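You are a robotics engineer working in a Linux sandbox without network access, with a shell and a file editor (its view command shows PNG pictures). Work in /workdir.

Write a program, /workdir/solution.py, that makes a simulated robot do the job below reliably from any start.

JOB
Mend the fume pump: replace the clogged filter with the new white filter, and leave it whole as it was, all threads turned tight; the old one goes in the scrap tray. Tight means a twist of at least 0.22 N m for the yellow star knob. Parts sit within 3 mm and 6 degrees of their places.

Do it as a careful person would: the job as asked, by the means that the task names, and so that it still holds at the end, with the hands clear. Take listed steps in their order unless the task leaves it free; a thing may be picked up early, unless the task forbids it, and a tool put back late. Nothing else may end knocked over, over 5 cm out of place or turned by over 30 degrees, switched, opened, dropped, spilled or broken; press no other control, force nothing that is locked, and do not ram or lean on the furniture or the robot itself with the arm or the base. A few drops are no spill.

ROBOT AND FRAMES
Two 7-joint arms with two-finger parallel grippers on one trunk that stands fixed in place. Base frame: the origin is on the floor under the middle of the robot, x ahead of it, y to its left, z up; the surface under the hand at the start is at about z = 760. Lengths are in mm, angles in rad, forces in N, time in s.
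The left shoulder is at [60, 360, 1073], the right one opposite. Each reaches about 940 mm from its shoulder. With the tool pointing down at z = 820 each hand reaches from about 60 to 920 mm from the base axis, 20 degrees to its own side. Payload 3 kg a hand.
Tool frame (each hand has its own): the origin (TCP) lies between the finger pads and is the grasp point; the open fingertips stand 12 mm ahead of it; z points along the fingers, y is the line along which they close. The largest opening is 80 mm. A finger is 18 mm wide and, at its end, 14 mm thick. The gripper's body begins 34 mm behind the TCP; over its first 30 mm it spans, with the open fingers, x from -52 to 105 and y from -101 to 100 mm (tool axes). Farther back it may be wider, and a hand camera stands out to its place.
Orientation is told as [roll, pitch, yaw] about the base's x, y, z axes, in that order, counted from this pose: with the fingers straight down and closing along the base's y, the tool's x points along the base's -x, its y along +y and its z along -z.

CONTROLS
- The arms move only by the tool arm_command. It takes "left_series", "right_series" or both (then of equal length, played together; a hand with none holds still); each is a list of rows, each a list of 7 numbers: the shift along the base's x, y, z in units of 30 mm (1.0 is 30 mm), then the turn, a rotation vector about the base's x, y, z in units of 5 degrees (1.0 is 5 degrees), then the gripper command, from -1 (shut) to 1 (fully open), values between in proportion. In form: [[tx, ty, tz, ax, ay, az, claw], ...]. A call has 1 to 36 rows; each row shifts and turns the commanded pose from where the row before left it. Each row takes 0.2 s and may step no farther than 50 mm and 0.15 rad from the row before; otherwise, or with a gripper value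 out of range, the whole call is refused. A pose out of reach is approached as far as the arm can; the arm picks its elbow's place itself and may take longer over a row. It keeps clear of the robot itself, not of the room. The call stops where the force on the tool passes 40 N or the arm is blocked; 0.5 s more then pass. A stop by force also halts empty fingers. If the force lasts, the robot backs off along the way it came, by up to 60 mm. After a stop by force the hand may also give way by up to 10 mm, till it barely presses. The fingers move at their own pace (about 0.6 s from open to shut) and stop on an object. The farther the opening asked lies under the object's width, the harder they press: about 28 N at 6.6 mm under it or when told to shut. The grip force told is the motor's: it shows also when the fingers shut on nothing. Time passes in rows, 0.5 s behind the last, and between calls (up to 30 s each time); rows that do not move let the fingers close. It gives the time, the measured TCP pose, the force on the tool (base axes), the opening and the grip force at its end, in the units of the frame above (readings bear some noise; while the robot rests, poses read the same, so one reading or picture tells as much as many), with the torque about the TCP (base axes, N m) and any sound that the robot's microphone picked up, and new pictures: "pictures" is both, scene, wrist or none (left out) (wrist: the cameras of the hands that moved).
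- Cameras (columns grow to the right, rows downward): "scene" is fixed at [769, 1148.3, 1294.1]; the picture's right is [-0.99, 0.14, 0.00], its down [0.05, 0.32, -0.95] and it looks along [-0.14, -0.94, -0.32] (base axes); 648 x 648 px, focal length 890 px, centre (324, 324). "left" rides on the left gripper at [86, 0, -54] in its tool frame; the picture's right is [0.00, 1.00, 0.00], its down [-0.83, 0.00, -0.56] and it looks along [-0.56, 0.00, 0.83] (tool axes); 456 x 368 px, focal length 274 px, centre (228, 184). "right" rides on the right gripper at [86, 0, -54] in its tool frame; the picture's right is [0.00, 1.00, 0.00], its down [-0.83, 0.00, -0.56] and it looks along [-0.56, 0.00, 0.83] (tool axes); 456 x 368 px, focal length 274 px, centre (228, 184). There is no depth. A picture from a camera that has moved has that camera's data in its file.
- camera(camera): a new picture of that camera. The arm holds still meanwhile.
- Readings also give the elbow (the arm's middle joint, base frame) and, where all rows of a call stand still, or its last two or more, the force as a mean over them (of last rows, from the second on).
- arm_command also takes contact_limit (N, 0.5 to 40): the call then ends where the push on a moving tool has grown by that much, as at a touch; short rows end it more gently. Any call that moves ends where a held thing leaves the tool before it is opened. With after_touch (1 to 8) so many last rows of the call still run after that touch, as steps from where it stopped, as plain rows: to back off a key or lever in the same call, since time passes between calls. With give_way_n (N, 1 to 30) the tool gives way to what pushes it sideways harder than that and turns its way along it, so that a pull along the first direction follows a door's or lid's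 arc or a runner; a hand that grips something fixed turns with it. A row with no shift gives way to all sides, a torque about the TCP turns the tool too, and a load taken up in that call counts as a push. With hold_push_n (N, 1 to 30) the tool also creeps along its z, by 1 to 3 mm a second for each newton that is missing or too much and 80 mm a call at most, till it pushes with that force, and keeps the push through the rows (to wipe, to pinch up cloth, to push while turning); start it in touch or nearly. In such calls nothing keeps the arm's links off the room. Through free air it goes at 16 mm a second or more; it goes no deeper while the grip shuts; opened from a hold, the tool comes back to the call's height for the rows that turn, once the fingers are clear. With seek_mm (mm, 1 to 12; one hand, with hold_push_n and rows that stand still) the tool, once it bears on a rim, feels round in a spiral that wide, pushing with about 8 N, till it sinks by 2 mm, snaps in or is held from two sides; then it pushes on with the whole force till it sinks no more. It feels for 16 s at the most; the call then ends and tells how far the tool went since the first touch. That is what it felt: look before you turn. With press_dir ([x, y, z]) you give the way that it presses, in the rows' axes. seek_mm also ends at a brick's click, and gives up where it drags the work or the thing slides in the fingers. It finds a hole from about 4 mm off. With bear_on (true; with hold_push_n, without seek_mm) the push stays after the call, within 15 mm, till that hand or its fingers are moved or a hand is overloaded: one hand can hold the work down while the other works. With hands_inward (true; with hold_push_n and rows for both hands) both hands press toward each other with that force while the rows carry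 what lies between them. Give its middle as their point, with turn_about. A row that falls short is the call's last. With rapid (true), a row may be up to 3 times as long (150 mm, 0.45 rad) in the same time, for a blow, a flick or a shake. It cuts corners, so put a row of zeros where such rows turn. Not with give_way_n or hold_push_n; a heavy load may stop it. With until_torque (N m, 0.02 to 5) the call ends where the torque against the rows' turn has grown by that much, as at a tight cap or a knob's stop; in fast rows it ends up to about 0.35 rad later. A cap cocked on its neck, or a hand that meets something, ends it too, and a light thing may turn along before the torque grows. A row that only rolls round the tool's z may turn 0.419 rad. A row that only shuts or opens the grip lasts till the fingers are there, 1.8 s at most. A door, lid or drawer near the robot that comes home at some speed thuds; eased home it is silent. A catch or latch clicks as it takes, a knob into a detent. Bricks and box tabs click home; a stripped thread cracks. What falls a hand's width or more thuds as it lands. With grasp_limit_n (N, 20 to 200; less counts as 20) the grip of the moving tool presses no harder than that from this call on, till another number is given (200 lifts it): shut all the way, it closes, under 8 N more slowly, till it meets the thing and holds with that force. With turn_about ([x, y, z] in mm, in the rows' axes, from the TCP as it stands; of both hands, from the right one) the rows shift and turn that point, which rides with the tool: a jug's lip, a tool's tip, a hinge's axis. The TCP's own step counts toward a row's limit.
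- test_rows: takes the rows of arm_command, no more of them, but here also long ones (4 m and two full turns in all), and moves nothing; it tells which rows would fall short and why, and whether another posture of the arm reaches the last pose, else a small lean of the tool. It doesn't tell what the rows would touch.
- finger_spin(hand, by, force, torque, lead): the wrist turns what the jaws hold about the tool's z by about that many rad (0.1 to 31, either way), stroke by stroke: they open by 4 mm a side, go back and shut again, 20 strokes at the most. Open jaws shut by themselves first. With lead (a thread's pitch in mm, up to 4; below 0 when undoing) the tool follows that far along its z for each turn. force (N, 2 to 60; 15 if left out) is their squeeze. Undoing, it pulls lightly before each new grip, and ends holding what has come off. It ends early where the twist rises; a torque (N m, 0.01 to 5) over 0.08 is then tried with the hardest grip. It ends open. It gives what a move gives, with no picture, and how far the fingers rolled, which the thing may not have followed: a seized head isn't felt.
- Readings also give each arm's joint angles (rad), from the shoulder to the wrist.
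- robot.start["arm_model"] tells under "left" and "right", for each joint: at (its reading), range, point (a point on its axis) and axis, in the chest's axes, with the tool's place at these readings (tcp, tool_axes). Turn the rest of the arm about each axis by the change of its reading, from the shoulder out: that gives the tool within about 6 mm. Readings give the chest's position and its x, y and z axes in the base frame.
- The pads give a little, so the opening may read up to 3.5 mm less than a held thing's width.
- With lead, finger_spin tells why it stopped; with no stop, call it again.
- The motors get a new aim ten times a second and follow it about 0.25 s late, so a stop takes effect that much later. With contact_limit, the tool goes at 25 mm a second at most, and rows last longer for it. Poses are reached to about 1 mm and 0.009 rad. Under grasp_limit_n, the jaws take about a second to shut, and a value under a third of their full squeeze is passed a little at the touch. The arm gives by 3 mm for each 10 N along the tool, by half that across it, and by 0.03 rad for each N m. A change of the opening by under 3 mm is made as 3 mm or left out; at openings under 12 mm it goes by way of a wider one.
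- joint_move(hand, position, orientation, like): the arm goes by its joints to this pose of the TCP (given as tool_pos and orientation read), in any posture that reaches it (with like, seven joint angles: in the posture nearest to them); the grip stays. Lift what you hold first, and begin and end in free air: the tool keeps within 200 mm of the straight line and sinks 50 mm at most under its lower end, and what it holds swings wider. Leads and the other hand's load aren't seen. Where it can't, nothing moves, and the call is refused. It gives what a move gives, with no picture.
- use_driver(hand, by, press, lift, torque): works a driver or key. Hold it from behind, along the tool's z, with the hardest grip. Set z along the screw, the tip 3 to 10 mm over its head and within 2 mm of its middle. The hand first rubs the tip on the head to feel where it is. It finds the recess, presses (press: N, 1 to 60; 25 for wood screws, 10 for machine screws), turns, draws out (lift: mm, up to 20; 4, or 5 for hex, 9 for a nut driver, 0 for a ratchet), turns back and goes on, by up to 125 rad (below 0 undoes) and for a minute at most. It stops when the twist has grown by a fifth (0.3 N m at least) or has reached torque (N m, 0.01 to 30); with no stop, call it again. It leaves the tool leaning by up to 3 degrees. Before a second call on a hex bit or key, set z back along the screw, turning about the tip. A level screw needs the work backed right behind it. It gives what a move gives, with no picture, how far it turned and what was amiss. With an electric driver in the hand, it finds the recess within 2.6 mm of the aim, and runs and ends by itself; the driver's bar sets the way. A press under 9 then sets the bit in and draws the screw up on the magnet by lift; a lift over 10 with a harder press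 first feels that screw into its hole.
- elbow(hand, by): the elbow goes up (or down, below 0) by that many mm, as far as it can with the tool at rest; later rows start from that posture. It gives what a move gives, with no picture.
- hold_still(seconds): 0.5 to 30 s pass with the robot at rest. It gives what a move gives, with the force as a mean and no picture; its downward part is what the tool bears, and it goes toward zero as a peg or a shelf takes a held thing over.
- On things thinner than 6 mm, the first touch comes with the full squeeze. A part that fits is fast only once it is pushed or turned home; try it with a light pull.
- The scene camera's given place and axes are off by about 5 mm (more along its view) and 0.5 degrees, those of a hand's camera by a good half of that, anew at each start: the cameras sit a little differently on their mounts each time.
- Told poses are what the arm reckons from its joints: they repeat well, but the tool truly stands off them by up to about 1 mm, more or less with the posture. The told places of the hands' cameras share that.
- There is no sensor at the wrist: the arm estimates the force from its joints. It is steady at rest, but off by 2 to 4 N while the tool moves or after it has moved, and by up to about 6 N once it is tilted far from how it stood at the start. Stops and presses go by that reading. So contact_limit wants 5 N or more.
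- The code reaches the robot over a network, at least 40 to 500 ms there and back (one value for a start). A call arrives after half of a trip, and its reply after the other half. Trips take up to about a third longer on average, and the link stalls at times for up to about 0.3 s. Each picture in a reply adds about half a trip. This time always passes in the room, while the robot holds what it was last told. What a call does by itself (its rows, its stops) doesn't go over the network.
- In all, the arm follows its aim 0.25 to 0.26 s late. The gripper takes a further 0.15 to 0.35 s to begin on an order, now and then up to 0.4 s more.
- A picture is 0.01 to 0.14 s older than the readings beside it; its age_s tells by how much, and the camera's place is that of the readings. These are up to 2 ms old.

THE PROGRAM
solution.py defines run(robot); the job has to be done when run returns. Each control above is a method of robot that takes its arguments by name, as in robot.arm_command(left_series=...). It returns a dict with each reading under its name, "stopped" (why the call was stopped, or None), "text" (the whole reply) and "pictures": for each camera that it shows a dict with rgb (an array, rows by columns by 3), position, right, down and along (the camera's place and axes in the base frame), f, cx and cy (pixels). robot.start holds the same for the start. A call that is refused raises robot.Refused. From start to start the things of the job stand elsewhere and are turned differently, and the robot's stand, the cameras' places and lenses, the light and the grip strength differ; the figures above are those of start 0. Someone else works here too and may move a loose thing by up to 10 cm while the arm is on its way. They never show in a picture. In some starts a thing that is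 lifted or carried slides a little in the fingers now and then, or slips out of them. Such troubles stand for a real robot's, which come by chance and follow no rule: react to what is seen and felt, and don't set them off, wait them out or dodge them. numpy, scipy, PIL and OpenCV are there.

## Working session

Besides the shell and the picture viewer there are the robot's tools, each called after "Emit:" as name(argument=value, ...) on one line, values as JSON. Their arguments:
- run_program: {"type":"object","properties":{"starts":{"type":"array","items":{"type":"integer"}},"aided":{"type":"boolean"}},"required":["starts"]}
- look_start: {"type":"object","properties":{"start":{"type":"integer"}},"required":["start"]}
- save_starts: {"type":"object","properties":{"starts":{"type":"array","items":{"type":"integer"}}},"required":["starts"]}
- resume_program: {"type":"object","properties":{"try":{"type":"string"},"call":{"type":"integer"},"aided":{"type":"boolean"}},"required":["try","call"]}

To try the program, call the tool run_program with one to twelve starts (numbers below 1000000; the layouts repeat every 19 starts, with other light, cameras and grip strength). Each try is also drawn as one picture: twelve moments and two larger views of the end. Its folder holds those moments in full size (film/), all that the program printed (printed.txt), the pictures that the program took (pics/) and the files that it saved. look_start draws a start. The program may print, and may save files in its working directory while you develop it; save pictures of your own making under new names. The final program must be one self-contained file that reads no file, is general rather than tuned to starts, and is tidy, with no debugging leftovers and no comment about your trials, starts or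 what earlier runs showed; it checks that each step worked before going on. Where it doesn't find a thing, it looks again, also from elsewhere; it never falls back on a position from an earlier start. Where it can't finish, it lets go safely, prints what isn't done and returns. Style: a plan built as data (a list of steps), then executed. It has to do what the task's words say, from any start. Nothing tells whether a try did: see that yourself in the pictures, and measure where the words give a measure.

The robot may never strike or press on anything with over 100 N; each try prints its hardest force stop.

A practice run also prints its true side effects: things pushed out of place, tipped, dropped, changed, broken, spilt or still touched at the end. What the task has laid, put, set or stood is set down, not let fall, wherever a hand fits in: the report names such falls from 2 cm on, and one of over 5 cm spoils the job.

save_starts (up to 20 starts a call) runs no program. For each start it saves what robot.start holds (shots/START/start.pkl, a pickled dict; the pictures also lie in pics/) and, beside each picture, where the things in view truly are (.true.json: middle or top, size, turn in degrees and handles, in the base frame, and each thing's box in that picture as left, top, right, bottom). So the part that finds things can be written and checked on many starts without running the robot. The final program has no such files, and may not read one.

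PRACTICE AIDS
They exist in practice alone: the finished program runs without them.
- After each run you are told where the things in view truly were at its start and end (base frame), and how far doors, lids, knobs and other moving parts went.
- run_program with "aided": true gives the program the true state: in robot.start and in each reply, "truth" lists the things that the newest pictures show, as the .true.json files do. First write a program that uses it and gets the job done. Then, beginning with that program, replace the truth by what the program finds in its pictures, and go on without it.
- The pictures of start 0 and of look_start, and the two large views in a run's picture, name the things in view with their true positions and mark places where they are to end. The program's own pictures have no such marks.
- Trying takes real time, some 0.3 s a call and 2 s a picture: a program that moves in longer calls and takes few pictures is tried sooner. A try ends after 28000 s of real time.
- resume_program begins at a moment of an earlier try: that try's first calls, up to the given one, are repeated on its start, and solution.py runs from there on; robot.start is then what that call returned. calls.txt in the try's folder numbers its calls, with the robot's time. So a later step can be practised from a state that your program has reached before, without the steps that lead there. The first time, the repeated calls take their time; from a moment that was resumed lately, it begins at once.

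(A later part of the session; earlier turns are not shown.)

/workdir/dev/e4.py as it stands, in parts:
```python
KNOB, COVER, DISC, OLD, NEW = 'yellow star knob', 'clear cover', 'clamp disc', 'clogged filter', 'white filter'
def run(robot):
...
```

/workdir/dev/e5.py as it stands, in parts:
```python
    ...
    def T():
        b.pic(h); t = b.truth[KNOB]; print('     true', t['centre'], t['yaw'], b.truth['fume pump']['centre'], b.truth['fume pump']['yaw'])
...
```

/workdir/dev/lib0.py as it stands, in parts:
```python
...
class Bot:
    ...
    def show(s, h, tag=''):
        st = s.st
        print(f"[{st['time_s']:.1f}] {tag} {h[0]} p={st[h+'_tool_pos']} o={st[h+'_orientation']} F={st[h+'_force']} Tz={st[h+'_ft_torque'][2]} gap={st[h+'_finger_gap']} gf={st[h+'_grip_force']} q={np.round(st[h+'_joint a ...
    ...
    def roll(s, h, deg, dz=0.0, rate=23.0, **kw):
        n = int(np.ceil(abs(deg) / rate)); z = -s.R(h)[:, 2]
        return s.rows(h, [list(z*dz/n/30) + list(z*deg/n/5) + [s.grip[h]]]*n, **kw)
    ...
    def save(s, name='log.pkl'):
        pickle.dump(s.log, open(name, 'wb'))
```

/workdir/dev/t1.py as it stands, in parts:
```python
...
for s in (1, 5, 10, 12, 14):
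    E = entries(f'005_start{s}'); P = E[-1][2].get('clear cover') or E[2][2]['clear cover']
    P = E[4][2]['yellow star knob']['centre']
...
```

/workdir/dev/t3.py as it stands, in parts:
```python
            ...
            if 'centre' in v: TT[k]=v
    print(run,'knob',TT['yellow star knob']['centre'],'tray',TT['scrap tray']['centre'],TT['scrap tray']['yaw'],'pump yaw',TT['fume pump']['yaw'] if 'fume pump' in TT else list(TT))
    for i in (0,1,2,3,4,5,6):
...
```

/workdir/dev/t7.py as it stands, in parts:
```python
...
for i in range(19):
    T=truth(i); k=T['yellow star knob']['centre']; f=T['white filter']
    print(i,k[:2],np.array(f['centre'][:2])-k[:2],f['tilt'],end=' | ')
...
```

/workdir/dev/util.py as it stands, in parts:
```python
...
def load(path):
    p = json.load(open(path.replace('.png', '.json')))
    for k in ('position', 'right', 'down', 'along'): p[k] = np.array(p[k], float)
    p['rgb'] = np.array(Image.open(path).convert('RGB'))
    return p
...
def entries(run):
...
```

View /workdir/tmp/z.png

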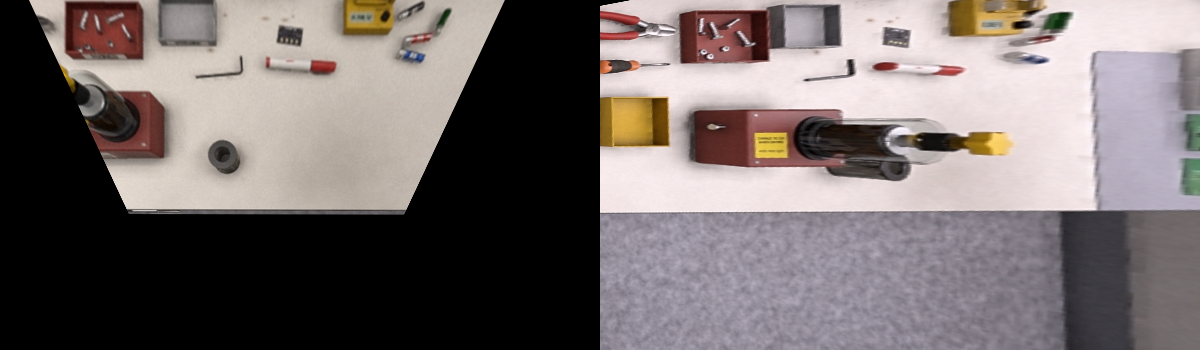

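```bash
cd /workdir/dev && cp p1_vision.py p1_old.py && cat > p1_vision.py <<'E'
"""Mend the fume pump: swap the clogged filter for the new one and close the pump again.

Lengths are in mm, angles in degrees, forces in N and torques in N m.  Every thing is found
in the hand cameras by fitting its outline to the picture.  The job is the list PLAN at the end.
"""
import copy
from collections import namedtuple
from dataclasses import dataclass, replace

import cv2
import numpy as np
from scipy.ndimage import map_coordinates
from scipy.optimize import least_squares
from scipy.spatial.transform import Rotation

BENCH = 760.0
UP = np.array([0.0, 0.0, 1.0])


# ---------------------------------------------------------------- geometry

def turn(axis, degrees):
    return Rotation.from_rotvec(degrees * np.asarray(axis, float), degrees=True).as_matrix()


def unit(v):
    return v / np.maximum(np.linalg.norm(v, axis=-1, keepdims=True), 1e-9)


def wrap(angle, period=360.0):
    return (angle + period / 2) % period - period / 2


def at_height(xy, z):
    return np.array([xy[0], xy[1], z], float)


def apart(a, b):
    """The distance of two places as seen from above."""
    return np.linalg.norm(np.asarray(a)[..., :2] - np.asarray(b)[..., :2], axis=-1)


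def grid(*axes):
    return np.stack(np.meshgrid(*axes, indexing="ij"), -1).reshape(-1, len(axes)).astype(float)


@dataclass
class Pose:
    """A frame: R holds its axes as columns, p is its origin."""
    R: np.ndarray
    p: np.ndarray

    def __matmul__(self, other):
        return Pose(self.R @ other.R, self.R @ other.p + self.p)

    def inverse(self):
        return Pose(self.R.T, -self.R.T @ self.p)

    def place(self, points):
        return np.asarray(points, float) @ self.R.T + self.p

    def local(self, points):
        return (np.asarray(points, float) - self.p) @ self.R

    def shifted(self, by):
        return Pose(self.R, self.p + by)

    @property
    def tilt(self):
        return np.degrees(np.arccos(np.clip(self.R[2, 2], -1, 1)))

    @property
    def heading(self):
        return np.degrees(np.arctan2(self.R[1, 0], self.R[0, 0]))


def upright(xy, z, heading=0.0):
    return Pose(turn(UP, heading), at_height(xy, z))


# ---------------------------------------------------------------- the things

# Points on a thing's edges.  The sign is 1 where its tone falls outwards, 0 where it may also rise.
Edges = namedtuple("Edges", "points tangents outward sign")


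def joined(pieces):
    return Edges(*map(np.concatenate, zip(*pieces)))


def only(edges, keep):
    return Edges(*(column[keep] for column in edges))


def circle(radius, height, count, centre=(0, 0), sign=1):
    phi = np.linspace(0, 2 * np.pi, count, endpoint=False)
    outward = np.stack([np.cos(phi), np.sin(phi), 0 * phi], 1)
    return Edges(at_height(centre, height) + radius * outward, np.cross(UP, outward), outward, np.full(count, sign))


def rectangle(x0, x1, y0, y1, height, count=14):
    corners = np.array([(x0, y0, height), (x1, y0, height), (x1, y1, height), (x0, y1, height)], float)
    sides = np.roll(corners, -1, 0) - corners
    points = corners[:, None] + np.linspace(0.08, 0.92, count)[:, None] * sides[:, None]
    tangents = np.repeat(unit(sides), count, 0)
    return Edges(points.reshape(-1, 3), tangents, np.cross(tangents, UP), np.ones(4 * count))


class Pump:
    """Its frame lies on the bench under the stud, with y along the housing."""
    name, tone, height, radius = "fume pump", "not red", 151.0, 55.0
    top, pitch = 55.7, 1.0
    core = (("yellow", grid((-12, -28, 4), (78, 56, 99), (top,))),
            ("red", np.r_[grid((20, 38), (55, 75, 95), (top,)), grid((-42, 42), (-34, 34), (top,))]))
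    solid = np.r_[grid(np.linspace(-52, 52, 11), np.linspace(-55, 129, 19), (top,)), circle(40, 66, 24).points]
    stud = grid((0,), (0,), np.linspace(66, height, 10))

    def outline(self, eye):
        """The label, the four screws and the near side of the base ring."""
        screws = [circle(2.6, self.top, 10, xy) for xy in grid((-42, 42), (-45, 105))]
        ring = circle(38.9, self.top, 80)
        near = np.sum((eye - ring.points) * ring.outward, 1) > 5
        return joined([rectangle(-34.3, 9.9, 49.6, 105.9, self.top), only(ring, near), *screws])


class Tray:
    name, tone, height, radius = "scrap tray", "yellow", 20.0, 60.0
    floor = 2.0
    core = (("yellow", grid((0, -25, 25), (0, -32, 32), (height,))),)
    solid = rectangle(-48, 48, -55, 55, height).points

    def outline(self, eye):
        """The foot of the walls that face the eye, and the rim of the others."""
        rim, foot = rectangle(-48, 48, -55, 55, self.height), rectangle(-48, 48, -55, 55, 0)
        near = np.sum((eye - rim.points) * rim.outward, 1) > 0
        return joined([only(rim, ~near), only(foot, near)])


@dataclass(frozen=True)
class Drum:
    """A piece of a part: a cylinder about the part's axis, or a six-lobed star."""
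    radius: float
    low: float
    high: float
    lobe: float = 0.0
    glass: bool = False

    def reach(self, points):
        return self.radius + self.lobe * np.cos(6 * np.arctan2(points[..., 1], points[..., 0]))

    def contains(self, points, margin):
        return (np.hypot(points[..., 0], points[..., 1]) < self.reach(points) - margin) \
            & (points[..., 2] > self.low + margin) & (points[..., 2] < self.high - margin)

    def outline(self, eye):
        radial = circle(1, 0, 60 if self.lobe else 40).points
        rim = self.reach(radial)[:, None] * radial
        tangents = unit(np.roll(rim, -1, 0) - np.roll(rim, 1, 0))
        outward = np.cross(tangents, UP)
        facing = np.sum((eye - rim) * outward, 1)
        pieces = []
        for height, end in ((self.low, -1), (self.high, 1)):
            side_seen, end_seen = facing > 0, end * (eye[2] - height) > 0
            edges = Edges(rim + height * UP, tangents, outward + end * UP, 1 - (side_seen & end_seen | self.glass))
            pieces.append(only(edges, side_seen & (end < 0) if self.glass else side_seen | end_seen))
        heights = np.arange(self.low + 2, self.high - 1.5, 3.5)[:, None]
        for i in np.flatnonzero(facing * np.roll(facing, -1) < 0):
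            j = (i + 1) % len(rim)
            flank = rim[i] + (rim[j] - rim[i]) * facing[i] / (facing[i] - facing[j])
            pieces.append(Edges(flank + heights * UP, UP + 0 * heights, outward[i] + 0 * heights,
                                np.full(len(heights), 1 - self.glass)))
        return joined(pieces)


@dataclass(frozen=True, eq=False)
class Part:
    """A part of the stack on the stud.  Its frame lies at its foot; it is held by its second drum."""
    name: str
    tone: str            # the picture channel in which it stands out
    drums: tuple
    bore: float          # radius of the hole in its top
    seat: float          # height of its foot over the bench when it sits on the pump
    grip_height: float   # of the tool point over its foot
    grip_width: float
    leans: tuple         # of the tool, in order of preference

    @property
    def height(self):
        return self.drums[-1].high

    @property
    def radius(self):
        return max(drum.radius + drum.lobe for drum in self.drums)

    @property
    def core(self):
        drum = self.drums[1]
        heights = np.linspace(drum.high, drum.low, 5)[[1, 3]]
        return ((self.tone, np.concatenate([circle(0.7 * (drum.radius - drum.lobe), z, 6).points for z in heights])),)

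    @property
    def solid(self):
        return np.concatenate([circle(drum.radius + drum.lobe, z, 20).points for drum in self.drums
                               for z in np.linspace(drum.low, drum.high, 2 + int(drum.high - drum.low) // 15)])

    def blocks(self, points, margin):
        return np.any([drum.contains(points, margin) for drum in self.drums if not drum.glass], 0)

    def outline(self, eye):
        edges = joined([drum.outline(eye) for drum in self.drums])
        rays = unit(eye - edges.points)[:, None] * np.arange(0.7, 50, 0.7)[:, None]
        hidden = self.blocks(edges.points[:, None] + rays, 0.2).any(1) \
            | self.blocks(edges.points + (0.5, 0.5, 0) * edges.outward, -0.1)
        on_itself = self.blocks((edges.points + 0.5 * edges.outward)[:, None] - rays, 0).any(1)
        edges = edges._replace(sign=edges.sign * ~on_itself * (self.tone != "metal"))
        edges = only(edges, ~hidden & ((edges.sign > 0) | (self.tone != "yellow")))
        if self.bore and eye[2] > self.height + 5:
            return joined([edges, circle(self.bore, self.height, 16, sign=int(self.tone == "metal"))])
        return edges


PUMP, TRAY = Pump(), Tray()
FILTER_DRUMS = (Drum(25.7, 0, 4), Drum(25, 4, 39.6), Drum(25.7, 39.6, 43.6))
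KNOB = Part("yellow star knob", "yellow", (Drum(8.3, 0, 11), Drum(15.3, 11, 21.4, lobe=2.2)), 0, 141, 22, 32, (0, 15))
COVER = Part("clear cover", "dark", (Drum(35.2, 0, 65, glass=True), Drum(13.4, 66.7, 80.5)), 4, 60, 83, 27, (0, 15))
DISC = Part("clamp disc", "metal", (Drum(21.6, 0, 3), Drum(9.25, 3, 13.7)), 3.85, 110, 16.5, 18, (0, 15))
OLD = Part("clogged filter", "dark", FILTER_DRUMS, 13, 66, 47, 51, (30,))
NEW = replace(OLD, name="white filter")


# ---------------------------------------------------------------- pictures

EDGE_FLOOR = {"yellow": 0.06, "not red": 0.025, "dark": 0.01, "metal": 0.01}


def sample(image, uv):
    """Bilinear values of a one-channel image at pixel places (..., 2)."""
    return map_coordinates(image, [uv[..., 1] - 0.5, uv[..., 0] - 0.5], order=1, mode="nearest")


def pick(image, uv):
    """Nearest values of an image at pixel places; places outside get those of the border."""
    rows, columns = image.shape[:2]
    return image[np.clip(uv[..., 1], 0, rows - 1).astype(int), np.clip(uv[..., 0], 0, columns - 1).astype(int)]


def slope(image):
    soft = cv2.GaussianBlur(image, (0, 0), 1.0)
    return np.dstack([cv2.Sobel(soft, cv2.CV_32F, 1, 0), cv2.Sobel(soft, cv2.CV_32F, 0, 1)]) / 8


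class View:
    """One picture of a hand camera, with the tool's pose at that moment.

    The mount holds three shifts and three turns by which the camera stands off its told pose.
    """

    def __init__(self, picture, tool, gap, mount):
        self.focal, self.centre = float(picture["f"]), np.array([picture["cx"], picture["cy"]], float)
        axes = np.column_stack([picture[key] for key in ("right", "down", "along")]).astype(float)
        self.told = Pose(Rotation.from_matrix(axes).as_matrix(), np.array(picture["position"], float))
        self.tool, self.eye = tool, self.mounted(mount)
        self.split_colours(cv2.GaussianBlur(np.asarray(picture["rgb"], np.float32), (0, 0), 0.7))
        self.clear = np.pad(np.ones(np.subtract(self.grey.shape, 4), np.uint8), 2)
        for side in (-1, 1):
            for xs, ys, zs in (((-10, 10), (-1, 16), (-7.5, 13)), ((-12, 12), (4, 17), (-10, -4)),
                               ((-12, 12), (6, 28), (-36, -9))):
                self.blank(tool.place(grid(xs, side * (gap / 2 + np.array(ys)), zs)))

    def split_colours(self, rgb):
        """Makes channels that tell the things apart whatever the light and the colour cast."""
        white = np.median(rgb[rgb.sum(2) >= np.percentile(rgb.sum(2), 85)], axis=0)
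        rgb = rgb / np.clip(white / white.mean(), 0.88, 1.12) / max(white.mean(), 120)
        r, g, b = np.moveaxis(rgb, 2, 0)
        total, self.grey = r + g + b + 0.12, rgb.mean(2)
        yellow = np.clip(3 * (np.minimum(r, 1.3 * g) - b - np.maximum(r - 1.6 * g, 0)) / total, 0, 1)
        self.tones = {"yellow": yellow, "not red": g - r, "dark": -np.sqrt(self.grey + 0.05), "metal": -self.grey}
        self.slopes = {name: slope(tone) for name, tone in self.tones.items()}
        self.colours = {"yellow": yellow > 0.35, "red": r - 1.3 * np.maximum(g, b) > 0.06 * total,
                        "dark": self.grey < 0.5, "metal": (rgb.std(2) < 0.03 * total) & (self.grey > 0.12)}

    def mounted(self, mount):
        return self.told @ Pose(Rotation.from_rotvec(mount[3:], degrees=True).as_matrix(), mount[:3])

    def blank(self, points):
        cv2.fillConvexPoly(self.clear, cv2.convexHull(self.project(points).astype(np.int32)), 0)

    def past(self, parts):
        """This view without the pixels that the parts (a dict of their poses) hide."""
        view = copy.copy(self)
        view.clear = self.clear.copy()
        for part, pose in parts.items():
            for drum in part.drums:
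                if not drum.glass:
                    rims = [circle(drum.radius + drum.lobe + 1.5, z, 16).points for z in (drum.low, drum.high)]
                    view.blank(pose.place(np.concatenate(rims)))
        return view

    def project(self, points, eye=None):
        seen = (eye or self.eye).local(points)
        return self.centre + self.focal * seen[..., :2] / np.maximum(seen[..., 2:], 1.0)

    def on_level(self, uv, z):
        """The places at height z that these pixels show."""
        rays = np.c_[(uv - self.centre) / self.focal, np.ones(len(uv))] @ self.eye.R.T
        return self.eye.p + rays * (z - self.eye.p[2]) / np.minimum(rays[:, 2:], -1e-3)

    def outline(self, thing, pose):
        """A thing's edges in the picture: their points in its frame, pixels, outward normals and signs."""
        edges = thing.outline(pose.local(self.eye.p))
        uv, ahead, outside = (self.project(pose.place(edges.points + 0.1 * step))
                              for step in (0, edges.tangents, edges.outward))
        normal = unit(ahead - uv)[:, ::-1] * (1, -1)
        normal[np.sum(normal * (outside - uv), 1) < 0] *= -1
        return edges.points, uv, normal, edges.sign

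    def match(self, thing, pose, reach):
        """Pairs a thing's outline with the picture's edges within so many pixels.

        Gives the paired points, their pixels, normals and weights, and the share of the outline that fits.
        """
        points, uv, normal, sign = self.outline(thing, pose)
        offsets = np.arange(-reach - 1, reach + 1.01, 0.5)
        profile = sample(self.tones[thing.tone], uv[:, None] + offsets[:, None] * normal[:, None])
        fall = profile[:, :-2] - profile[:, 2:]
        fall = np.where(sign[:, None] > 0, fall, np.abs(fall))
        before, here, after, offsets = fall[:, :-2], fall[:, 1:-1], fall[:, 2:], offsets[2:-2]
        peak = (here >= before) & (here > after) & (here > EDGE_FLOOR[thing.tone])
        best = np.arange(len(uv)), np.argmax(peak * np.sqrt(np.abs(here)) * np.exp(-(offsets / reach) ** 2), 1)
        offset = offsets[best[1]] + 0.25 * (before - after)[best] / np.minimum(before - 2 * here + after, -1e-6)[best]
        weight = (0.6 + 0.4 * sign) * pick(self.clear, uv)
        found = peak[best] & (weight > 0)
        share = weight[found & (np.abs(offset) < 1.1)].sum() / max(weight.sum(), 0.3 * len(uv))
        return (points[found], (uv + offset[:, None] * normal)[found], normal[found], weight[found]), share

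    def misses(self, pairs, pose, eye=None):
        points, uv, normal, weight = pairs
        return weight * np.sum((self.project(pose.place(points), eye) - uv) * normal, 1)


# ---------------------------------------------------------------- finding things

def settle(misses, unknowns):
    """Least squares in which far misses (pixels) count little and each unknown is held near 0 +- 1."""
    def residuals(x):
        miss = misses(x)
        return np.r_[np.sign(miss) * np.sqrt(0.5 * np.log1p((miss / 0.6) ** 2)), x]

    return least_squares(residuals, unknowns, max_nfev=20).x


def fit(view, thing, start, spread, axes):
    """Fits a thing's outline; spread tells how far it may shift along and turn about the axes."""
    pivot, unknowns, pose = start.place(0.8 * thing.height * UP), np.zeros(6), start

    def posed(unknowns):
        change = unknowns * spread
        R = Rotation.from_rotvec(axes @ change[3:], degrees=True).as_matrix()
        return Pose(R @ start.R, R @ (start.p - pivot) + pivot + axes @ change[:3])

    for reach in (5, 3, 2):
        pairs, _ = view.match(thing, pose, reach)
        unknowns = settle(lambda x: view.misses(pairs, posed(x)), unknowns)
        pose = posed(unknowns)
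    return pose


def coloured(view, thing, pose, shifts):
    """Those shifts of a pose at which the picture has the thing's colours."""
    for colour, points in thing.core:
        uv = view.project(pose.place(points) + shifts[:, None])
        shown = pick(view.clear, uv) > 0
        shifts = shifts[(pick(view.colours[colour], uv) & shown).sum(1) > 0.65 * np.maximum(shown.sum(1), 2)]
    return shifts


def rate(view, thing, pose, shifts):
    """How well the picture's edges show the thing at each shift of a pose, from 0 to 1."""
    points, _, normal, sign = view.outline(thing, pose.shifted(shifts.mean(0)))
    uv = view.project(pose.place(points) + shifts[:, None])
    slopes = pick(view.slopes[thing.tone], uv)
    fall = -np.sum(slopes * normal, 2)
    fall = np.where(sign > 0, np.maximum(fall, 0), np.abs(fall))
    merit = fall / (fall + EDGE_FLOOR[thing.tone]) * (fall / (np.linalg.norm(slopes, axis=2) + 1e-6)) ** 4
    weight = (0.6 + 0.4 * sign) * pick(view.clear, uv)
    return np.sum(merit * weight, 1) / np.maximum(weight.sum(1), 0.3 * len(points))


def best_of(view, thing, guesses, spread, axes=np.eye(3)):
    """The best fitting pose near any of the guesses (pairs of a pose and its shifts), and its rating."""
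    rated = []
    for pose, shifts in guesses:
        shifts = coloured(view, thing, pose, shifts)
        tiles = np.round(shifts / 60)
        for tile in np.unique(tiles, axis=0):
            some = shifts[(tiles == tile).all(1)]
            ratings = rate(view, thing, pose, some)
            rated.append((ratings.max(), pose.shifted(some[ratings.argmax()])))
    best = (None, 0.0)
    for _, guess in sorted(rated, key=lambda pair: -pair[0])[:4]:
        pose = fit(view, thing, guess, spread, axes)
        rating = (view.match(thing, pose, 2)[1] + rate(view, thing, pose, np.zeros((1, 3)))[0]) / 2
        best = max(best, (pose, rating), key=lambda pair: pair[1])
    return best


def headings(thing):
    """The headings at which a standing thing looks different."""
    return {PUMP: range(0, 360, 4), TRAY: range(0, 180, 6), KNOB: range(0, 60, 12)}.get(thing, (0,))


def seek_near(view, thing, pose, radius=10):
    """Looks for a thing close to where it should be."""
    steps = np.arange(-radius, radius + 0.1, 1.0)
    turns = headings(thing) if thing is KNOB else (0,)
    guesses = [(pose @ upright((0, 0), 0, angle), grid(steps, steps, (0,))) for angle in turns]
    return best_of(view, thing, guesses, (5, 5, 0, 0, 0, 5 * (len(headings(thing)) > 1)))


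def seek_wide(view, thing, rests, allowed):
    """Looks for a thing at rest in any of the ways given (poses over the origin), wherever it is allowed."""
    colour, points = thing.core[0]
    pixels = 2 * np.argwhere((view.colours[colour] * view.clear)[::2, ::2])[:, ::-1] + 0.5
    guesses = []
    for rest in rests:
        anchor = rest.place(points[0])
        shifts = view.on_level(pixels, anchor[2]) - anchor
        guesses.append((rest, shifts[allowed(rest.p + shifts) & (apart(anchor + shifts, view.eye.p) < 550)]))
    return best_of(view, thing, guesses, (8, 8, 0, 0, 0, 8 * (len(rests) > 1)))


def seek_held(view, part, expected):
    """Looks for a part between the fingers, where it may have slid or tipped."""
    closing, axis = view.tool.R[:, 1], expected.R[:, 2]
    axes = np.column_stack([np.cross(closing, axis), closing, axis])
    shifts = grid(np.arange(-8, 8.1, 0.8), (0,), np.arange(-10, 4.1, 0.8)) @ axes.T
    held = expected.shifted(-view.tool.p)
    guesses = [(Pose(turn(closing, tip), view.tool.p) @ held, shifts) for tip in range(-36, 37, 3)]
    return best_of(view, part, guesses, (2, 0.5, 1, 0.5, 2, 5 * (part is KNOB)), axes)


def calibrate(views, sightings):
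    """The camera's mount and the pump's pose that agree best with its sightings from several sides."""
    spread = np.array([3, 3, 3, 0.35, 0.35, 0.35, 20, 20, 20])
    origin = np.r_[np.zeros(6), sightings[0].p[:2], sightings[0].heading]
    pairs = [view.match(PUMP, pose, 2)[0] for view, pose in zip(views, sightings)]

    def solution(unknowns):
        x = origin + spread * unknowns
        return x[:6], upright(x[6:8], BENCH, x[8])

    def misses(unknowns):
        mount, pump = solution(unknowns)
        return np.concatenate([view.misses(some, pump, view.mounted(mount)) for view, some in zip(views, pairs)])

    unknowns = least_squares(lambda x: np.r_[misses(x), x], np.zeros(9)).x
    for reach in (3, 2):
        mount, pump = solution(settle(misses, unknowns))
        for view in views:
            view.eye = view.mounted(mount)
        pairs = [view.match(PUMP, pump, reach)[0] for view in views]
    return solution(settle(misses, unknowns))


def free_bench(view):
    """Places on the bench, each with its distance to the nearest thing or edge."""
    step, size = 5.0, 200
    steps = step * (np.arange(size) - size / 2)
    places = grid(steps, steps, (0,)) + at_height(view.eye.p, BENCH)
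    even = cv2.GaussianBlur(view.grey, (0, 0), 1.0)
    bare = (even > 0.55) & (np.linalg.norm(slope(even), axis=2) < 0.012) & ~view.colours["yellow"]
    bare = pick(bare * view.clear, view.project(places)).reshape(size, size)
    _, labels, sizes, _ = cv2.connectedComponentsWithStats(bare.astype(np.uint8), connectivity=4)
    bench = labels == 1 + sizes[1:, cv2.CC_STAT_AREA].argmax()
    return places, step * cv2.distanceTransform(bench.astype(np.uint8), cv2.DIST_L2, 5).ravel()
E
cat > vt.py <<'E'
import sys, time; sys.path.insert(0, '/workdir/dev')
import p1_vision as V
from p1_vision import *
from util import entries
from PIL import Image
np.set_printoptions(suppress=True,precision=2,linewidth=200)
R0 = np.diag([-1.0, 1.0, -1.0])
def mkview(c, r, mount=np.zeros(6)):
    tool = Pose(Rotation.from_euler('xyz', r[c + '_orientation']).as_matrix() @ R0, np.array(r[c + '_tool_pos'], float))
    v = View(r['pictures'][c], tool, r[c + '_finger_gap'], mount); v.rgb = np.asarray(r['pictures'][c]['rgb']); return v
def draw(view, items, scale=2, crop=None):
    im = cv2.resize(view.rgb.astype(np.uint8), None, fx=scale, fy=scale, interpolation=cv2.INTER_CUBIC if scale>=1 else cv2.INTER_AREA)
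    for part, pose in items:
        if pose is None: continue
        _, uv, n, sign = view.outline(part, pose)
        ok = pick(view.clear, uv) > 0
        for p, s, o in zip(uv, sign, ok):
            if np.abs(p).max()<2000: cv2.circle(im, tuple(((p * scale - 0.5) * 16).astype(int)), 16, (0, 0, 255) if not o else (0, 255, 0) if s else (255, 0, 255), -1, cv2.LINE_AA, 4)
    if crop is not None:
        c, h = crop; im = cv2.getRectSubPix(im, (2 * h, 2 * h), tuple(map(float, c * scale)))
    return im
def sheet(ims, cols, out='/workdir/tmp/z.png'):
    ims = ims + [0 * ims[0]] * (-len(ims) % cols)
    Image.fromarray(np.vstack([np.hstack(ims[i:i + cols]) for i in range(0, len(ims), cols)])).save(out)
E
cat > t4.py <<'E'
from vt import *
import pickle
M={}
every=lambda p: np.ones(len(p),bool)
def rests(t): return [upright((0,0),BENCH,h) for h in headings(t)]
for run in ['005_start1','005_start5','005_start9','005_start10','005_start12','005_start14']:
    E=entries(run); 
    k=np.array(E[4][2]['yellow star knob']['centre'])[:2]; f=np.array(E[3][2]['white filter']['centre'])[:2]
    print(run)
    for i in (0,1,2,3,4):
        v=mkview(*E[i][:2]); out=[]
        for th,tr in ((PUMP,k),(TRAY,k+[30,245]),(NEW,f)):
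            t=time.time(); p,r=seek_wide(v,th,rests(th),every)
            out.append(f"{th.name[:5]} {None if p is None else (p.p[:2]-tr).round(0)} {'' if p is None else round(wrap(p.heading),0)} r={r:.2f} {time.time()-t:.1f}s")
            if th is PUMP and i==3: p0=p
        print('  ',i,' | '.join(out))
    vs=[mkview(*E[i][:2]) for i in (3,4,5,6)]
    S=[seek_near(v,PUMP,p0,16) for v in vs]; print('   sight',[(None if p is None else (p.p[:2]-k).round(1),round(r,2)) for p,r in S])
    for idx in ((0,1,2,3),(1,2,3),(0,1,2)):
        idx=[i for i in idx if S[i][0] is not None]
        vs=[mkview(*E[i][:2]) for i in (3,4,5,6)]
        t=time.time(); m,p=calibrate([vs[i] for i in idx],[S[i][0] for i in idx])
        print('    ',idx,p.p[:2]-k,round(p.heading,2),m,[round(vs[i].match(PUMP,p,2)[1],2) for i in idx],round(time.time()-t,2))
        M.setdefault(run,m)
pickle.dump(M,open('../tmp/mounts.pkl','wb'))
E
OMP_NUM_THREADS=1 python3 t4.py 2>&1 | sed 's/np.float64//g;s/array//g'
```

```text
005_start1
   0 fume  [4. 5.] 1.0 r=0.58 0.2s | scrap [ 227. -697.] 89.0 r=0.38 0.1s | white [4. 4.] 0.0 r=0.85 0.3s
   1 fume  [-3. -5.] -0.0 r=0.72 0.3s | scrap [-2. -1.] -0.0 r=0.72 0.3s | white [81. 92.] 0.0 r=0.49 0.4s
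   2 fume  [-1. -5.] -0.0 r=0.63 0.3s | scrap [-2. -1.] 180.0 r=0.71 0.3s | white [84. 66.] 0.0 r=0.52 0.4s
   3 fume  [4. 4.] 0.0 r=0.69 0.2s | scrap [ 227. -696.] 90.0 r=0.56 0.2s | white [4. 3.] 0.0 r=0.84 0.3s
   4 fume  [1. 4.] 0.0 r=0.70 0.3s | scrap [7. 7.] -180.0 r=0.61 0.4s | white [1. 4.] 0.0 r=0.82 0.3s
   sight [(([3.7, 3.6]), (0.69)), (([1.5, 3.8]), (0.7)), (([-3. ,  2.3]), (0.38)), (([-1.9, -2.7]), (0.59))]
     [0, 1, 2, 3] [-0.13  0.63] 0.41 [ 0.22 -2.81 -1.91 -0.07 -0.33 -0.43] [(0.9), (0.92), (0.53), (0.72)] 0.06
     [1, 2, 3] [-0.08  0.5 ] 0.21 [ 0.44 -3.08 -1.9  -0.13 -0.41 -0.29] [(0.92), (0.52), (0.72)] 0.04
     [0, 1, 2] [-0.1   0.72] 0.38 [ 0.53 -1.87 -2.22  0.1  -0.4  -0.37] [(0.91), (0.92), (0.52)] 0.04
005_start5
   0 fume  [3. 1.] 0.0 r=0.66 0.2s | scrap [ 222. -713.] -0.0 r=0.55 0.2s | white [ 3. -2.] 0.0 r=0.88 0.3s
   1 fume  [-1.  2.] 0.0 r=0.71 0.2s | scrap [-4.  3.] -0.0 r=0.66 0.3s | white [-65. 148.] 0.0 r=0.51 0.5s
   2 fume  [-1.  3.] 0.0 r=0.74 0.3s | scrap [-5.  4.] 179.0 r=0.60 0.2s | white [ 62. 470.] 0.0 r=0.47 0.4s
   3 fume  [4. 1.] 0.0 r=0.71 0.3s | scrap [2. 4.] -0.0 r=0.74 0.2s | white [ 5. -2.] 0.0 r=0.90 0.4s
   4 fume  [3. 2.] -1.0 r=0.42 0.4s | scrap [10.  7.] -180.0 r=0.77 0.4s | white [ 5. -4.] 0.0 r=0.78 0.4s
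   sight [(([4.4, 1.2]), (0.71)), (([3., 1.]), (0.42)), (([13.6,  8. ]), (0.07)), (([0.6, 1.3]), (0.4))]
     [0, 1, 2, 3] [ 1.9  -0.22] -0.07 [-1.42 -3.36  4.26 -0.16  0.24  0.02] [(0.95), (0.83), (0.61), (0.69)] 0.08
     [1, 2, 3] [ 1.68 -0.33] -0.1 [ 0.85 -1.57  4.9   0.32 -0.24 -0.17] [(0.95), (0.61), (0.73)] 0.05
     [0, 1, 2] [0.65 5.5 ] 0.4 [ 1.69 -0.86  7.83  0.21  0.76 -0.25] [(0.95), (0.92), (0.07)] 0.07
005_start9
   0 fume  [-3.  1.] -0.0 r=0.66 0.2s | scrap [ 209. -707.] 178.0 r=0.61 0.1s | white [-5.  2.] 0.0 r=0.88 0.3s
   1 fume  [-6.  6.] 1.0 r=0.63 0.2s | scrap [-15.   6.] 0.0 r=0.52 0.2s | white [-9. 11.] 0.0 r=0.70 0.6s
   2 fume  [-5.  7.] 0.0 r=0.61 0.3s | scrap [-12.   2.] -0.0 r=0.51 0.2s | white [145. 409.] 0.0 r=0.48 0.5s
   3 fume  [-3.  1.] -0.0 r=0.72 0.2s | scrap [-7.  3.] -0.0 r=0.68 0.2s | white [-6.  2.] 0.0 r=0.88 0.4s
   4 fume  [-4.  2.] -0.0 r=0.73 0.3s | scrap [1. 4.] 180.0 r=0.58 0.3s | white [-5.  3.] 0.0 r=0.84 0.3s
   sight [(([-3.1,  0.9]), (0.72)), (([-3.8,  1.9]), (0.73)), (None, 0.0), (([ 3.5, -1. ]), (0.51))]
     [0, 1, 3] [-0.21  0.71] 0.37 [-4.23  0.32  1.79 -0.38  0.37 -0.47] [(0.93), (0.95), (0.62)] 0.05
     [1, 3] [-0.07  0.22] -0.22 [-2.17  1.33  2.19 -0.13 -0.19 -0.08] [(0.95), (0.62)] 0.03
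     [0, 1] [-5.4   1.18] 0.01 [-0.37 -1.87  0.15 -0.04  0.12 -0.09] [(0.92), (0.95)] 0.04
005_start10
   0 fume  [ 1. -1.] 0.0 r=0.69 0.2s | scrap [   9. -150.] 90.0 r=0.50 0.2s | white [-1.  0.] 0.0 r=0.89 0.4s
   1 fume  [1. 0.] 1.0 r=0.56 0.2s | scrap [-7. -5.] -1.0 r=0.50 0.2s | white [132. 138.] 0.0 r=0.50 0.5s
   2 fume  None  r=0.00 0.1s | scrap [-3. -7.] -1.0 r=0.49 0.2s | white [256. 450.] 0.0 r=0.47 0.5s
   3 fume  [ 1. -0.] -0.0 r=0.72 0.2s | scrap [-1.  2.] -1.0 r=0.58 0.3s | white [-1.  1.] 0.0 r=0.86 0.4s
   4 fume  [1. 2.] -0.0 r=0.76 0.3s | scrap [-1.  4.] -0.0 r=0.56 0.4s | white [410. -67.] 0.0 r=0.47 0.4s
   sight [(([ 1.3, -0.2]), (0.72)), (([0.9, 2.1]), (0.76)), (None, 0.0), (([-0.4,  9. ]), (0.2))]
     [0, 1, 3] [-0.09  5.58] 0.51 [ 1.99  0.89  1.85  0.2   0.44 -0.56] [(0.93), (0.98), (0.26)] 0.04
     [1, 3] [0.22 5.16] -0.13 [ 3.46  0.11  1.67  0.   -0.02 -0.1 ] [(0.98), (0.26)] 0.03
     [0, 1] [-2.75  2.53] 0.17 [ 1.22 -2.9  -0.28  0.02  0.18 -0.31] [(0.93), (0.98)] 0.03
005_start12
   0 fume  [-1. -3.] 1.0 r=0.51 0.2s | scrap [ 172. -689.] 90.0 r=0.35 0.2s | white [-2. -2.] 0.0 r=0.78 0.4s
   1 fume  [-1.  2.] 0.0 r=0.65 0.3s | scrap [-5. -0.] 180.0 r=0.53 0.3s | white [-38. 118.] 0.0 r=0.45 0.4s
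   2 fume  None  r=0.00 0.1s | scrap [-6. -1.] 180.0 r=0.51 0.2s | white [ -4. 244.] 0.0 r=0.51 0.5s
   3 fume  [-0. -1.] 0.0 r=0.69 0.3s | scrap [-7. -0.] -0.0 r=0.50 0.2s | white [-2.  1.] 0.0 r=0.80 0.4s
   4 fume  [ 1. -1.] 0.0 r=0.68 0.3s | scrap [-11.  -1.] 90.0 r=0.44 0.4s | white [-1.  2.] 0.0 r=0.76 0.4s
   sight [(([-0.5, -1.3]), (0.69)), (([ 1.1, -1.1]), (0.68)), (None, 0.0), (([-1.2,  8.8]), (0.19))]
     [0, 1, 3] [0.21 5.07] 0.25 [ 4.1   3.18 -1.05  0.34  0.27  0.01] [(0.92), (0.97), (0.26)] 0.06
     [1, 3] [0.33 5.02] 0.14 [ 4.51  1.23 -1.43 -0.12  0.15 -0.01] [(0.97), (0.26)] 0.04
     [0, 1] [0.39 1.16] 0.28 [ 1.61  0.49 -2.58 -0.05  0.03 -0.14] [(0.92), (0.97)] 0.05
005_start14
   0 fume  [-2.  4.] 0.0 r=0.67 0.2s | scrap [ 216. -707.] 179.0 r=0.51 0.2s | white [-2.  2.] 0.0 r=0.86 0.3s
   1 fume  [-1.  3.] 0.0 r=0.71 0.3s | scrap [-6.  0.] -0.0 r=0.55 0.3s | white [-2.  4.] 0.0 r=0.81 0.5s
   2 fume  [-0.  5.] 1.0 r=0.72 0.3s | scrap [-5.  3.] 0.0 r=0.55 0.2s | white [-0.  6.] 0.0 r=0.78 0.4s
   3 fume  [-1.  2.] 0.0 r=0.78 0.3s | scrap [-4.  5.] 0.0 r=0.71 0.3s | white [-2.  1.] 0.0 r=0.86 0.3s
   4 fume  [-2. -0.] -0.0 r=0.76 0.4s | scrap [3. 2.] -180.0 r=0.61 0.4s | white [-2. -2.] 0.0 r=0.77 0.3s
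   sight [(([-1.2,  2. ]), (0.78)), (([-1.7, -0.5]), (0.76)), (None, 0.0), (([1.9, 2. ]), (0.48))]
     [0, 1, 3] [ 0.2  -0.44] -0.19 [ 1.25  0.85  3.41 -0.01 -0.39  0.22] [(0.98), (0.96), (0.64)] 0.05
     [1, 3] [ 0.01 -0.18] 0.09 [-0.32  0.18  3.21 -0.15  0.01  0.02] [(0.96), (0.64)] 0.03
     [0, 1] [ 1.82 -0.47] 0.07 [-0.24  1.62  3.7  -0.11 -0.23  0.04] [(0.98), (0.96)] 0.03
```

```bash
cd /workdir/dev && cat > t8.py <<'E'
from vt import *
import pickle
M=pickle.load(open('../tmp/mounts.pkl','rb'))
ims=[]
for run,i in (('005_start1',2),('005_start9',2),('005_start12',2),('005_start14',4),('005_start1',3),('005_start9',0)):
    E=entries(run); k=np.array(E[4][2]['yellow star knob']['centre'])[:2]
    v=mkview(*E[i][:2]); near=(lambda p: apart(p,k+[30,245])<30) if i in(2,4) else (lambda p: p[:,1]<-200)
    p,r=seek_wide(v,TRAY,[upright((0,0),BENCH,h) for h in headings(TRAY)],near); print(r,[t.get('size') for n,t in E[2][2].items() if 'tray' in n])
    ims.append(draw(v,[(TRAY,p)],2,(v.project(p.p),140)))
    ims.append(cv2.getRectSubPix(cv2.resize(np.dstack([(v.tones['yellow']*255).astype(np.uint8)]*3),None,fx=2,fy=2),(280,280),tuple(map(float,2*v.project(p.p)))))
sheet(ims,4)
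E
OMP_NUM_THREADS=1 python3 t8.py
```

```text
0.711616975257916 [[110.0, 96.0, 20.0]]
0.5079954486278855 [[110.0, 96.0, 20.0]]
0.507856654028594 [[110.0, 96.0, 20.0]]
0.6126156457392027 [[110.0, 96.0, 20.0]]
0.5607635090539691 [[110.0, 96.0, 20.0]]
0.6073660892901777 [[110.0, 96.0, 20.0]]
```

View /workdir/tmp/z.png

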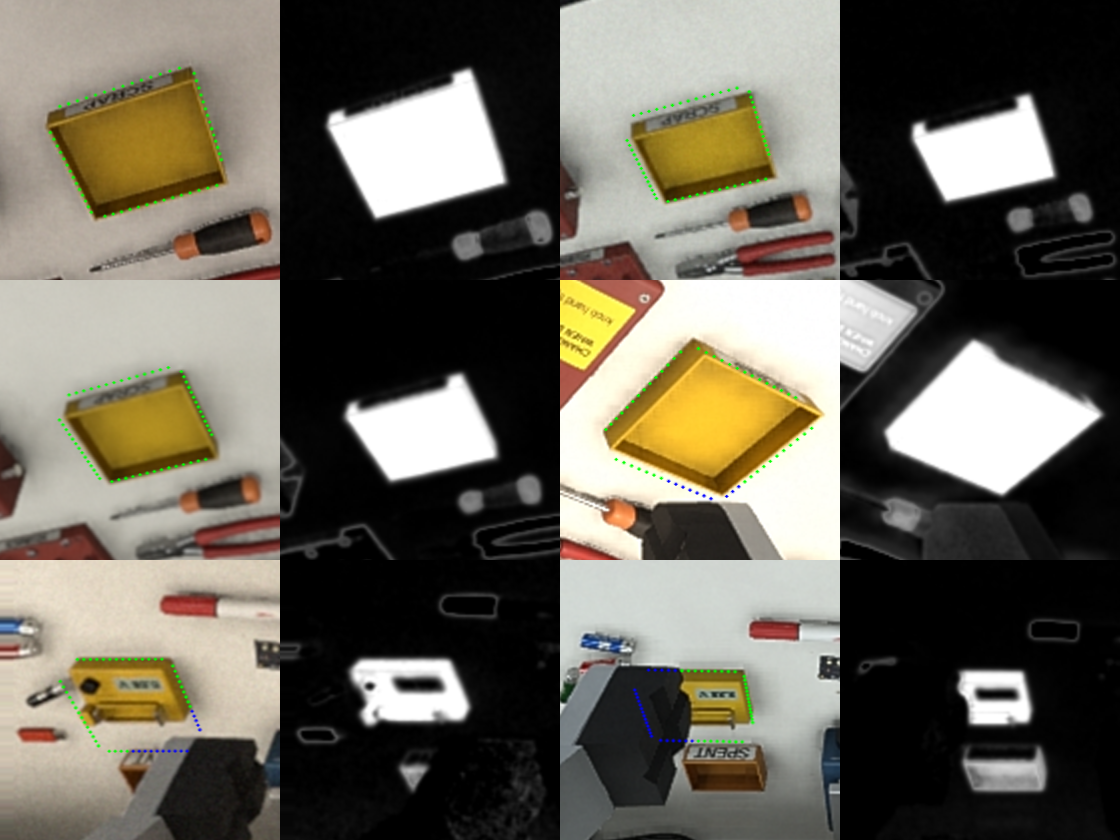

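```bash
cd /workdir/dev && cat > t9.py <<'E'
from vt import *
import pickle
M=pickle.load(open('../tmp/mounts.pkl','rb'))
vs=[]
for run in ('005_start1','005_start12','005_start14','005_start5'):
    E=entries(run); k=np.array(E[4][2]['yellow star knob']['centre'])[:2]
    for i in (2,4):
        vs.append((mkview(*E[i][:2],M[run] if i==4 and run!='005_start12' else np.zeros(6)),k+[30,245]))
for a in (42,43.5,45,46.5):
  row=[]
  for b in (52,53.5,55,56.5):
    def outline(eye):
        rim, foot = rectangle(-a, a, -b, b, 20), rectangle(-a, a, -b, b, 0)
        near = np.sum((eye - rim.points) * rim.outward, 1) > 0
        return joined([only(rim, ~near), only(foot, near)])
    TRAY.outline=outline
    row.append(np.mean([seek_near(v,TRAY,upright(k,BENCH),10)[1] for v,k in vs]))
  print(a,np.round(row,2))
E
OMP_NUM_THREADS=1 python3 t9.py
cat > t10.py <<'E'
from vt import *
E=entries('004_start3')
mount=np.array([-2.52,-1.39,-5.37,-0.19,-0.09,0.04])
def tpose(part,T):
    t=T[part.name]; c=np.array(t['centre'],float)
    return upright(c[:2],t['foot_top_z'][0] if t['tilt']==0 else c[2]-t['size'][2]/2,t['yaw'])
cfg=[(KNOB,(5,6,65,66,67),(0,1,2,3,68,69,70,71)),(COVER,(7,8,9,64,15,16,56,57,58),(10,11,12,13,59,60,61,62)),(DISC,(17,18,19,55,25,26,27,47,48,49),(20,21,22,23,50,51,52,53)),(NEW,(38,39,40,46),(41,42,43,44))]
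for part,rest,held in cfg:
    print(part.name)
    for i in rest:
        v=mkview(*E[i][:2],mount); tp=tpose(part,E[i][2]); t=time.time()
        p,r=seek_near(v,part,tp.shifted([4,-3,0])); t1=time.time()
        rs=[upright((0,0),tp.p[2],h) for h in headings(part)]
        q,r2=seek_wide(v,part,rs,lambda x:apart(x,tp.p)<130); t2=time.time()
        f,r3=seek_wide(v,part,rs,lambda x:(apart(x,tp.p)<200)&(apart(x,tp.p)>15))
        pp,rp=seek_near(v.past({part:tp}),PUMP,upright((585,20),BENCH)) if tp.p[2]>800 else (None,0)
        print('  ',i,None if p is None else (p.p-tp.p)[:2],round(r,2),f'{t1-t:.2f}s','wide',None if q is None else (q.p-tp.p)[:2],round(r2,2),f'{t2-t1:.2f}s','false',round(r3,2), '' if pp is None else ('pump',pp.p[:2]-[585,20],round(rp,2)))
    for i in held:
        v=mkview(*E[i][:2],mount); tp=tpose(part,E[i][2]); t=time.time()
        ex=upright(v.tool.p,v.tool.p[2]-part.grip_height,tp.heading)
        p,r=seek_held(v,part,ex)
        print('   held',i,None if p is None else (p.p-tp.p,round(p.tilt,1)),round(r,2),f'{time.time()-t:.2f}s')
E
OMP_NUM_THREADS=1 python3 t10.py | sed 's/np.float64//g;s/array//g'
```

```text
42 [0.73 0.73 0.66 0.59]
43.5 [0.75 0.73 0.67 0.61]
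45 [0.73 0.72 0.65 0.6 ]
46.5 [0.68 0.68 0.62 0.56]
yellow star knob
   5 [-0.56 -0.24] 0.84 0.19s wide [-0.57 -0.24] 0.84 0.22s false 0.29 
   6 [-0.25  0.11] 0.87 0.17s wide [-0.17  0.1 ] 0.88 0.16s false 0.27 
   65 [0.24 0.29] 0.87 0.16s wide [0.25 0.29] 0.88 0.16s false 0.28 
   66 [-0.36  0.03] 0.87 0.17s wide [-0.36  0.02] 0.87 0.19s false 0.08 
   67 [-0.89 -0.14] 0.77 0.17s wide [-0.82 -0.16] 0.8 0.19s false 0.13 
   held 0 (([-0.14,  1.14,  0.67]), (1.5)) 0.84 0.25s
   held 1 (([-0.77, -0.69, -1.31]), (1.0)) 0.84 0.24s
   held 2 (([-0.26, -0.43, -0.01]), (1.5)) 0.71 0.28s
   held 3 (([-0.05,  0.07, -0.73]), (0.3)) 0.89 0.25s
   held 68 (([ 0.41, -0.01, -1.33]), (1.0)) 0.86 0.24s
   held 69 (([ 1.22,  0.79, -1.04]), (1.3)) 0.71 0.26s
   held 70 (([-2.44, -0.81,  0.7 ]), (1.1)) 0.79 0.26s
   held 71 (([-0.25,  0.  , -0.65]), (0.9)) 0.82 0.28s
clear cover
   7 [ 0.14 -0.33] 0.73 0.03s wide [ 0.13 -0.33] 0.73 0.19s false 0.32 ('pump', ([0.28, 0.15]), (0.72))
   8 [ 0.05 -0.26] 0.71 0.03s wide [ 0.05 -0.26] 0.71 0.27s false 0.34 ('pump', ([0.27, 0.05]), (0.74))
   9 [-0.46 -0.14] 0.69 0.03s wide [-0.46 -0.14] 0.69 0.25s false 0.37 ('pump', ([-0.1 ,  0.06]), (0.74))
   64 [-1.29  0.29] 0.71 0.03s wide [-1.27  0.3 ] 0.7 0.19s false 0.39 ('pump', ([-0.16,  0.35]), (0.74))
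   15 [-1.29  0.45] 0.73 0.03s wide [-1.36  0.46] 0.71 0.12s false 0.37 
   16 [-1.16  0.53] 0.83 0.03s wide [-1.15  0.55] 0.83 0.12s false 0.36 
   56 [-0.91  0.63] 0.81 0.03s wide [-0.89  0.62] 0.81 0.14s false 0.37 
   57 [-0.99  0.59] 0.77 0.03s wide [-0.96  0.58] 0.75 0.14s false 0.36 
   58 [-0.7   0.55] 0.73 0.03s wide [-0.7   0.56] 0.76 0.11s false 0.26 
   held 10 (([-0.71, -0.32, -0.33]), (0.9)) 0.76 0.29s
   held 11 (([-0.63,  0.53, -0.26]), (0.6)) 0.77 0.29s
   held 12 (([ 4.21, -0.87, -2.44]), (0.7)) 0.65 0.29s
   held 13 (([ 3.3 , -0.4 ,  0.81]), (5.3)) 0.65 0.29s
   held 59 (([ 2.61, -1.39, -2.16]), (0.6)) 0.66 0.29s
   held 60 (([-1.3 , -0.07,  0.11]), (0.6)) 0.75 0.29s
   held 61 (([-0.15,  0.03, -0.27]), (0.7)) 0.76 0.29s
   held 62 (([ 1.25, -0.43, -1.45]), (0.5)) 0.77 0.29s
clamp disc
   17 [-0.39 -0.21] 0.69 0.03s wide [-0.35 -0.22] 0.69 0.50s false 0.46 ('pump', ([0.06, 0.04]), (0.76))
   18 [-0.42 -0.37] 0.65 0.03s wide [-0.42 -0.37] 0.65 0.50s false 0.5 ('pump', ([ 0.26, -0.12]), (0.76))
   19 [-0.7 -0.2] 0.6 0.03s wide [-0.7 -0.2] 0.6 0.49s false 0.44 ('pump', ([-0.02,  0.03]), (0.76))
   55 [-0.67 -0.18] 0.74 0.03s wide [-0.64 -0.16] 0.77 0.55s false 0.52 ('pump', ([-0.25, -0.15]), (0.75))
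   25 [-0.79  0.16] 0.78 0.03s wide [-0.78  0.12] 0.77 0.87s false 0.44 
   26 [-0.23  0.62] 0.84 0.03s wide [-0.26  0.62] 0.83 0.48s false 0.46 
   27 [-0.56  1.11] 0.79 0.04s wide [-0.61  1.02] 0.81 0.48s false 0.43 
   47 [-0.31  0.53] 0.82 0.05s wide [-0.28  0.53] 0.83 0.44s false 0.4 
   48 [-0.45  0.77] 0.72 0.05s wide [-0.51  0.7 ] 0.71 0.88s false 0.28 
   49 [-1.05  0.33] 0.59 0.05s wide [-0.71  0.32] 0.62 0.82s false 0.45 
   held 20 (([-0.42, -0.03, -0.37]), (0.0)) 0.75 0.27s
   held 21 (([ 0.53, -0.2 , -0.98]), (0.7)) 0.82 0.26s
   held 22 (([ 0.81, -0.56, -1.32]), (0.4)) 0.79 0.28s
   held 23 (([-0.2 ,  0.54, -0.74]), (0.3)) 0.8 0.28s
   held 50 (([ 0.68,  0.15, -1.08]), (0.6)) 0.84 0.26s
   held 51 (([ 1.32, -0.01, -1.11]), (0.1)) 0.78 0.29s
   held 52 (([ 0.47,  0.42, -0.49]), (0.2)) 0.81 0.27s
   held 53 (([-1.04, -0.47, -0.47]), (1.9)) 0.8 0.28s
white filter
   38 [-0.83 -0.55] 0.62 0.04s wide [-0.76 -0.53] 0.6 0.18s false 0.31 
   39 [-0.68 -0.17] 0.64 0.06s wide [-0.2   0.13] 0.63 0.25s false 0.38 
   40 [-0.09 -0.35] 0.55 0.04s wide [-0.16 -0.31] 0.56 0.23s false 0.39 
   46 [-0.77  0.04] 0.54 0.05s wide [-1.01 -0.09] 0.51 0.32s false 0.39 ('pump', ([-0.2 , -0.08]), (0.79))
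   held 41 (([ 0.54,  0.37, -0.36]), (0.5)) 0.7 0.36s
   held 42 (([-0.18,  0.07,  0.72]), (1.8)) 0.6 0.37s
   held 43 (([-1.34, -0.58, -0.86]), (2.8)) 0.6 0.37s
   held 44 (([ 0.68,  0.91, -0.6 ]), (0.5)) 0.63 0.37s
```

```bash
cd /workdir/dev && sed -i 's/rectangle(-48, 48, -55, 55/rectangle(-43.5, 43.5, -52.5, 52.5/g; s/grid((0, -25, 25), (0, -32, 32), (height,))/grid((0, -32, -16, 16, 32), (0, -40, -20, 20, 40), (height,))/; s/> 0.65 \* np.maximum(shown.sum(1), 2)/> 0.75 * np.maximum(shown.sum(1), 2)/' p1_vision.py && cat > t11.py <<'E'
from vt import *
E=entries('004_start3')
mount=np.array([-2.52,-1.39,-5.37,-0.19,-0.09,0.04])
def tpose(part,T):
    t=T[part.name]; c=np.array(t['centre'],float)
    return upright(c[:2],t['foot_top_z'][0] if t['tilt']==0 else c[2]-t['size'][2]/2,t['yaw'])
ims=[]
for part,i in ((NEW,40),(NEW,43),(NEW,46),(COVER,12),(COVER,13),(COVER,60)):
    v=mkview(*E[i][:2],mount); tp=tpose(part,E[i][2])
    p,r=seek_near(v,part,tp) if i in (40,46) else seek_held(v,part,upright(v.tool.p,v.tool.p[2]-part.grip_height,tp.heading))
    v.rgb=(255*(v.rgb/255)**0.6)
    ims.append(draw(v,[(part,p)],1.5,(v.project(p.place(part.height*0.55*UP)),200)))
sheet(ims,3)
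E
OMP_NUM_THREADS=1 python3 t11.py
```

```text
(no output)
```

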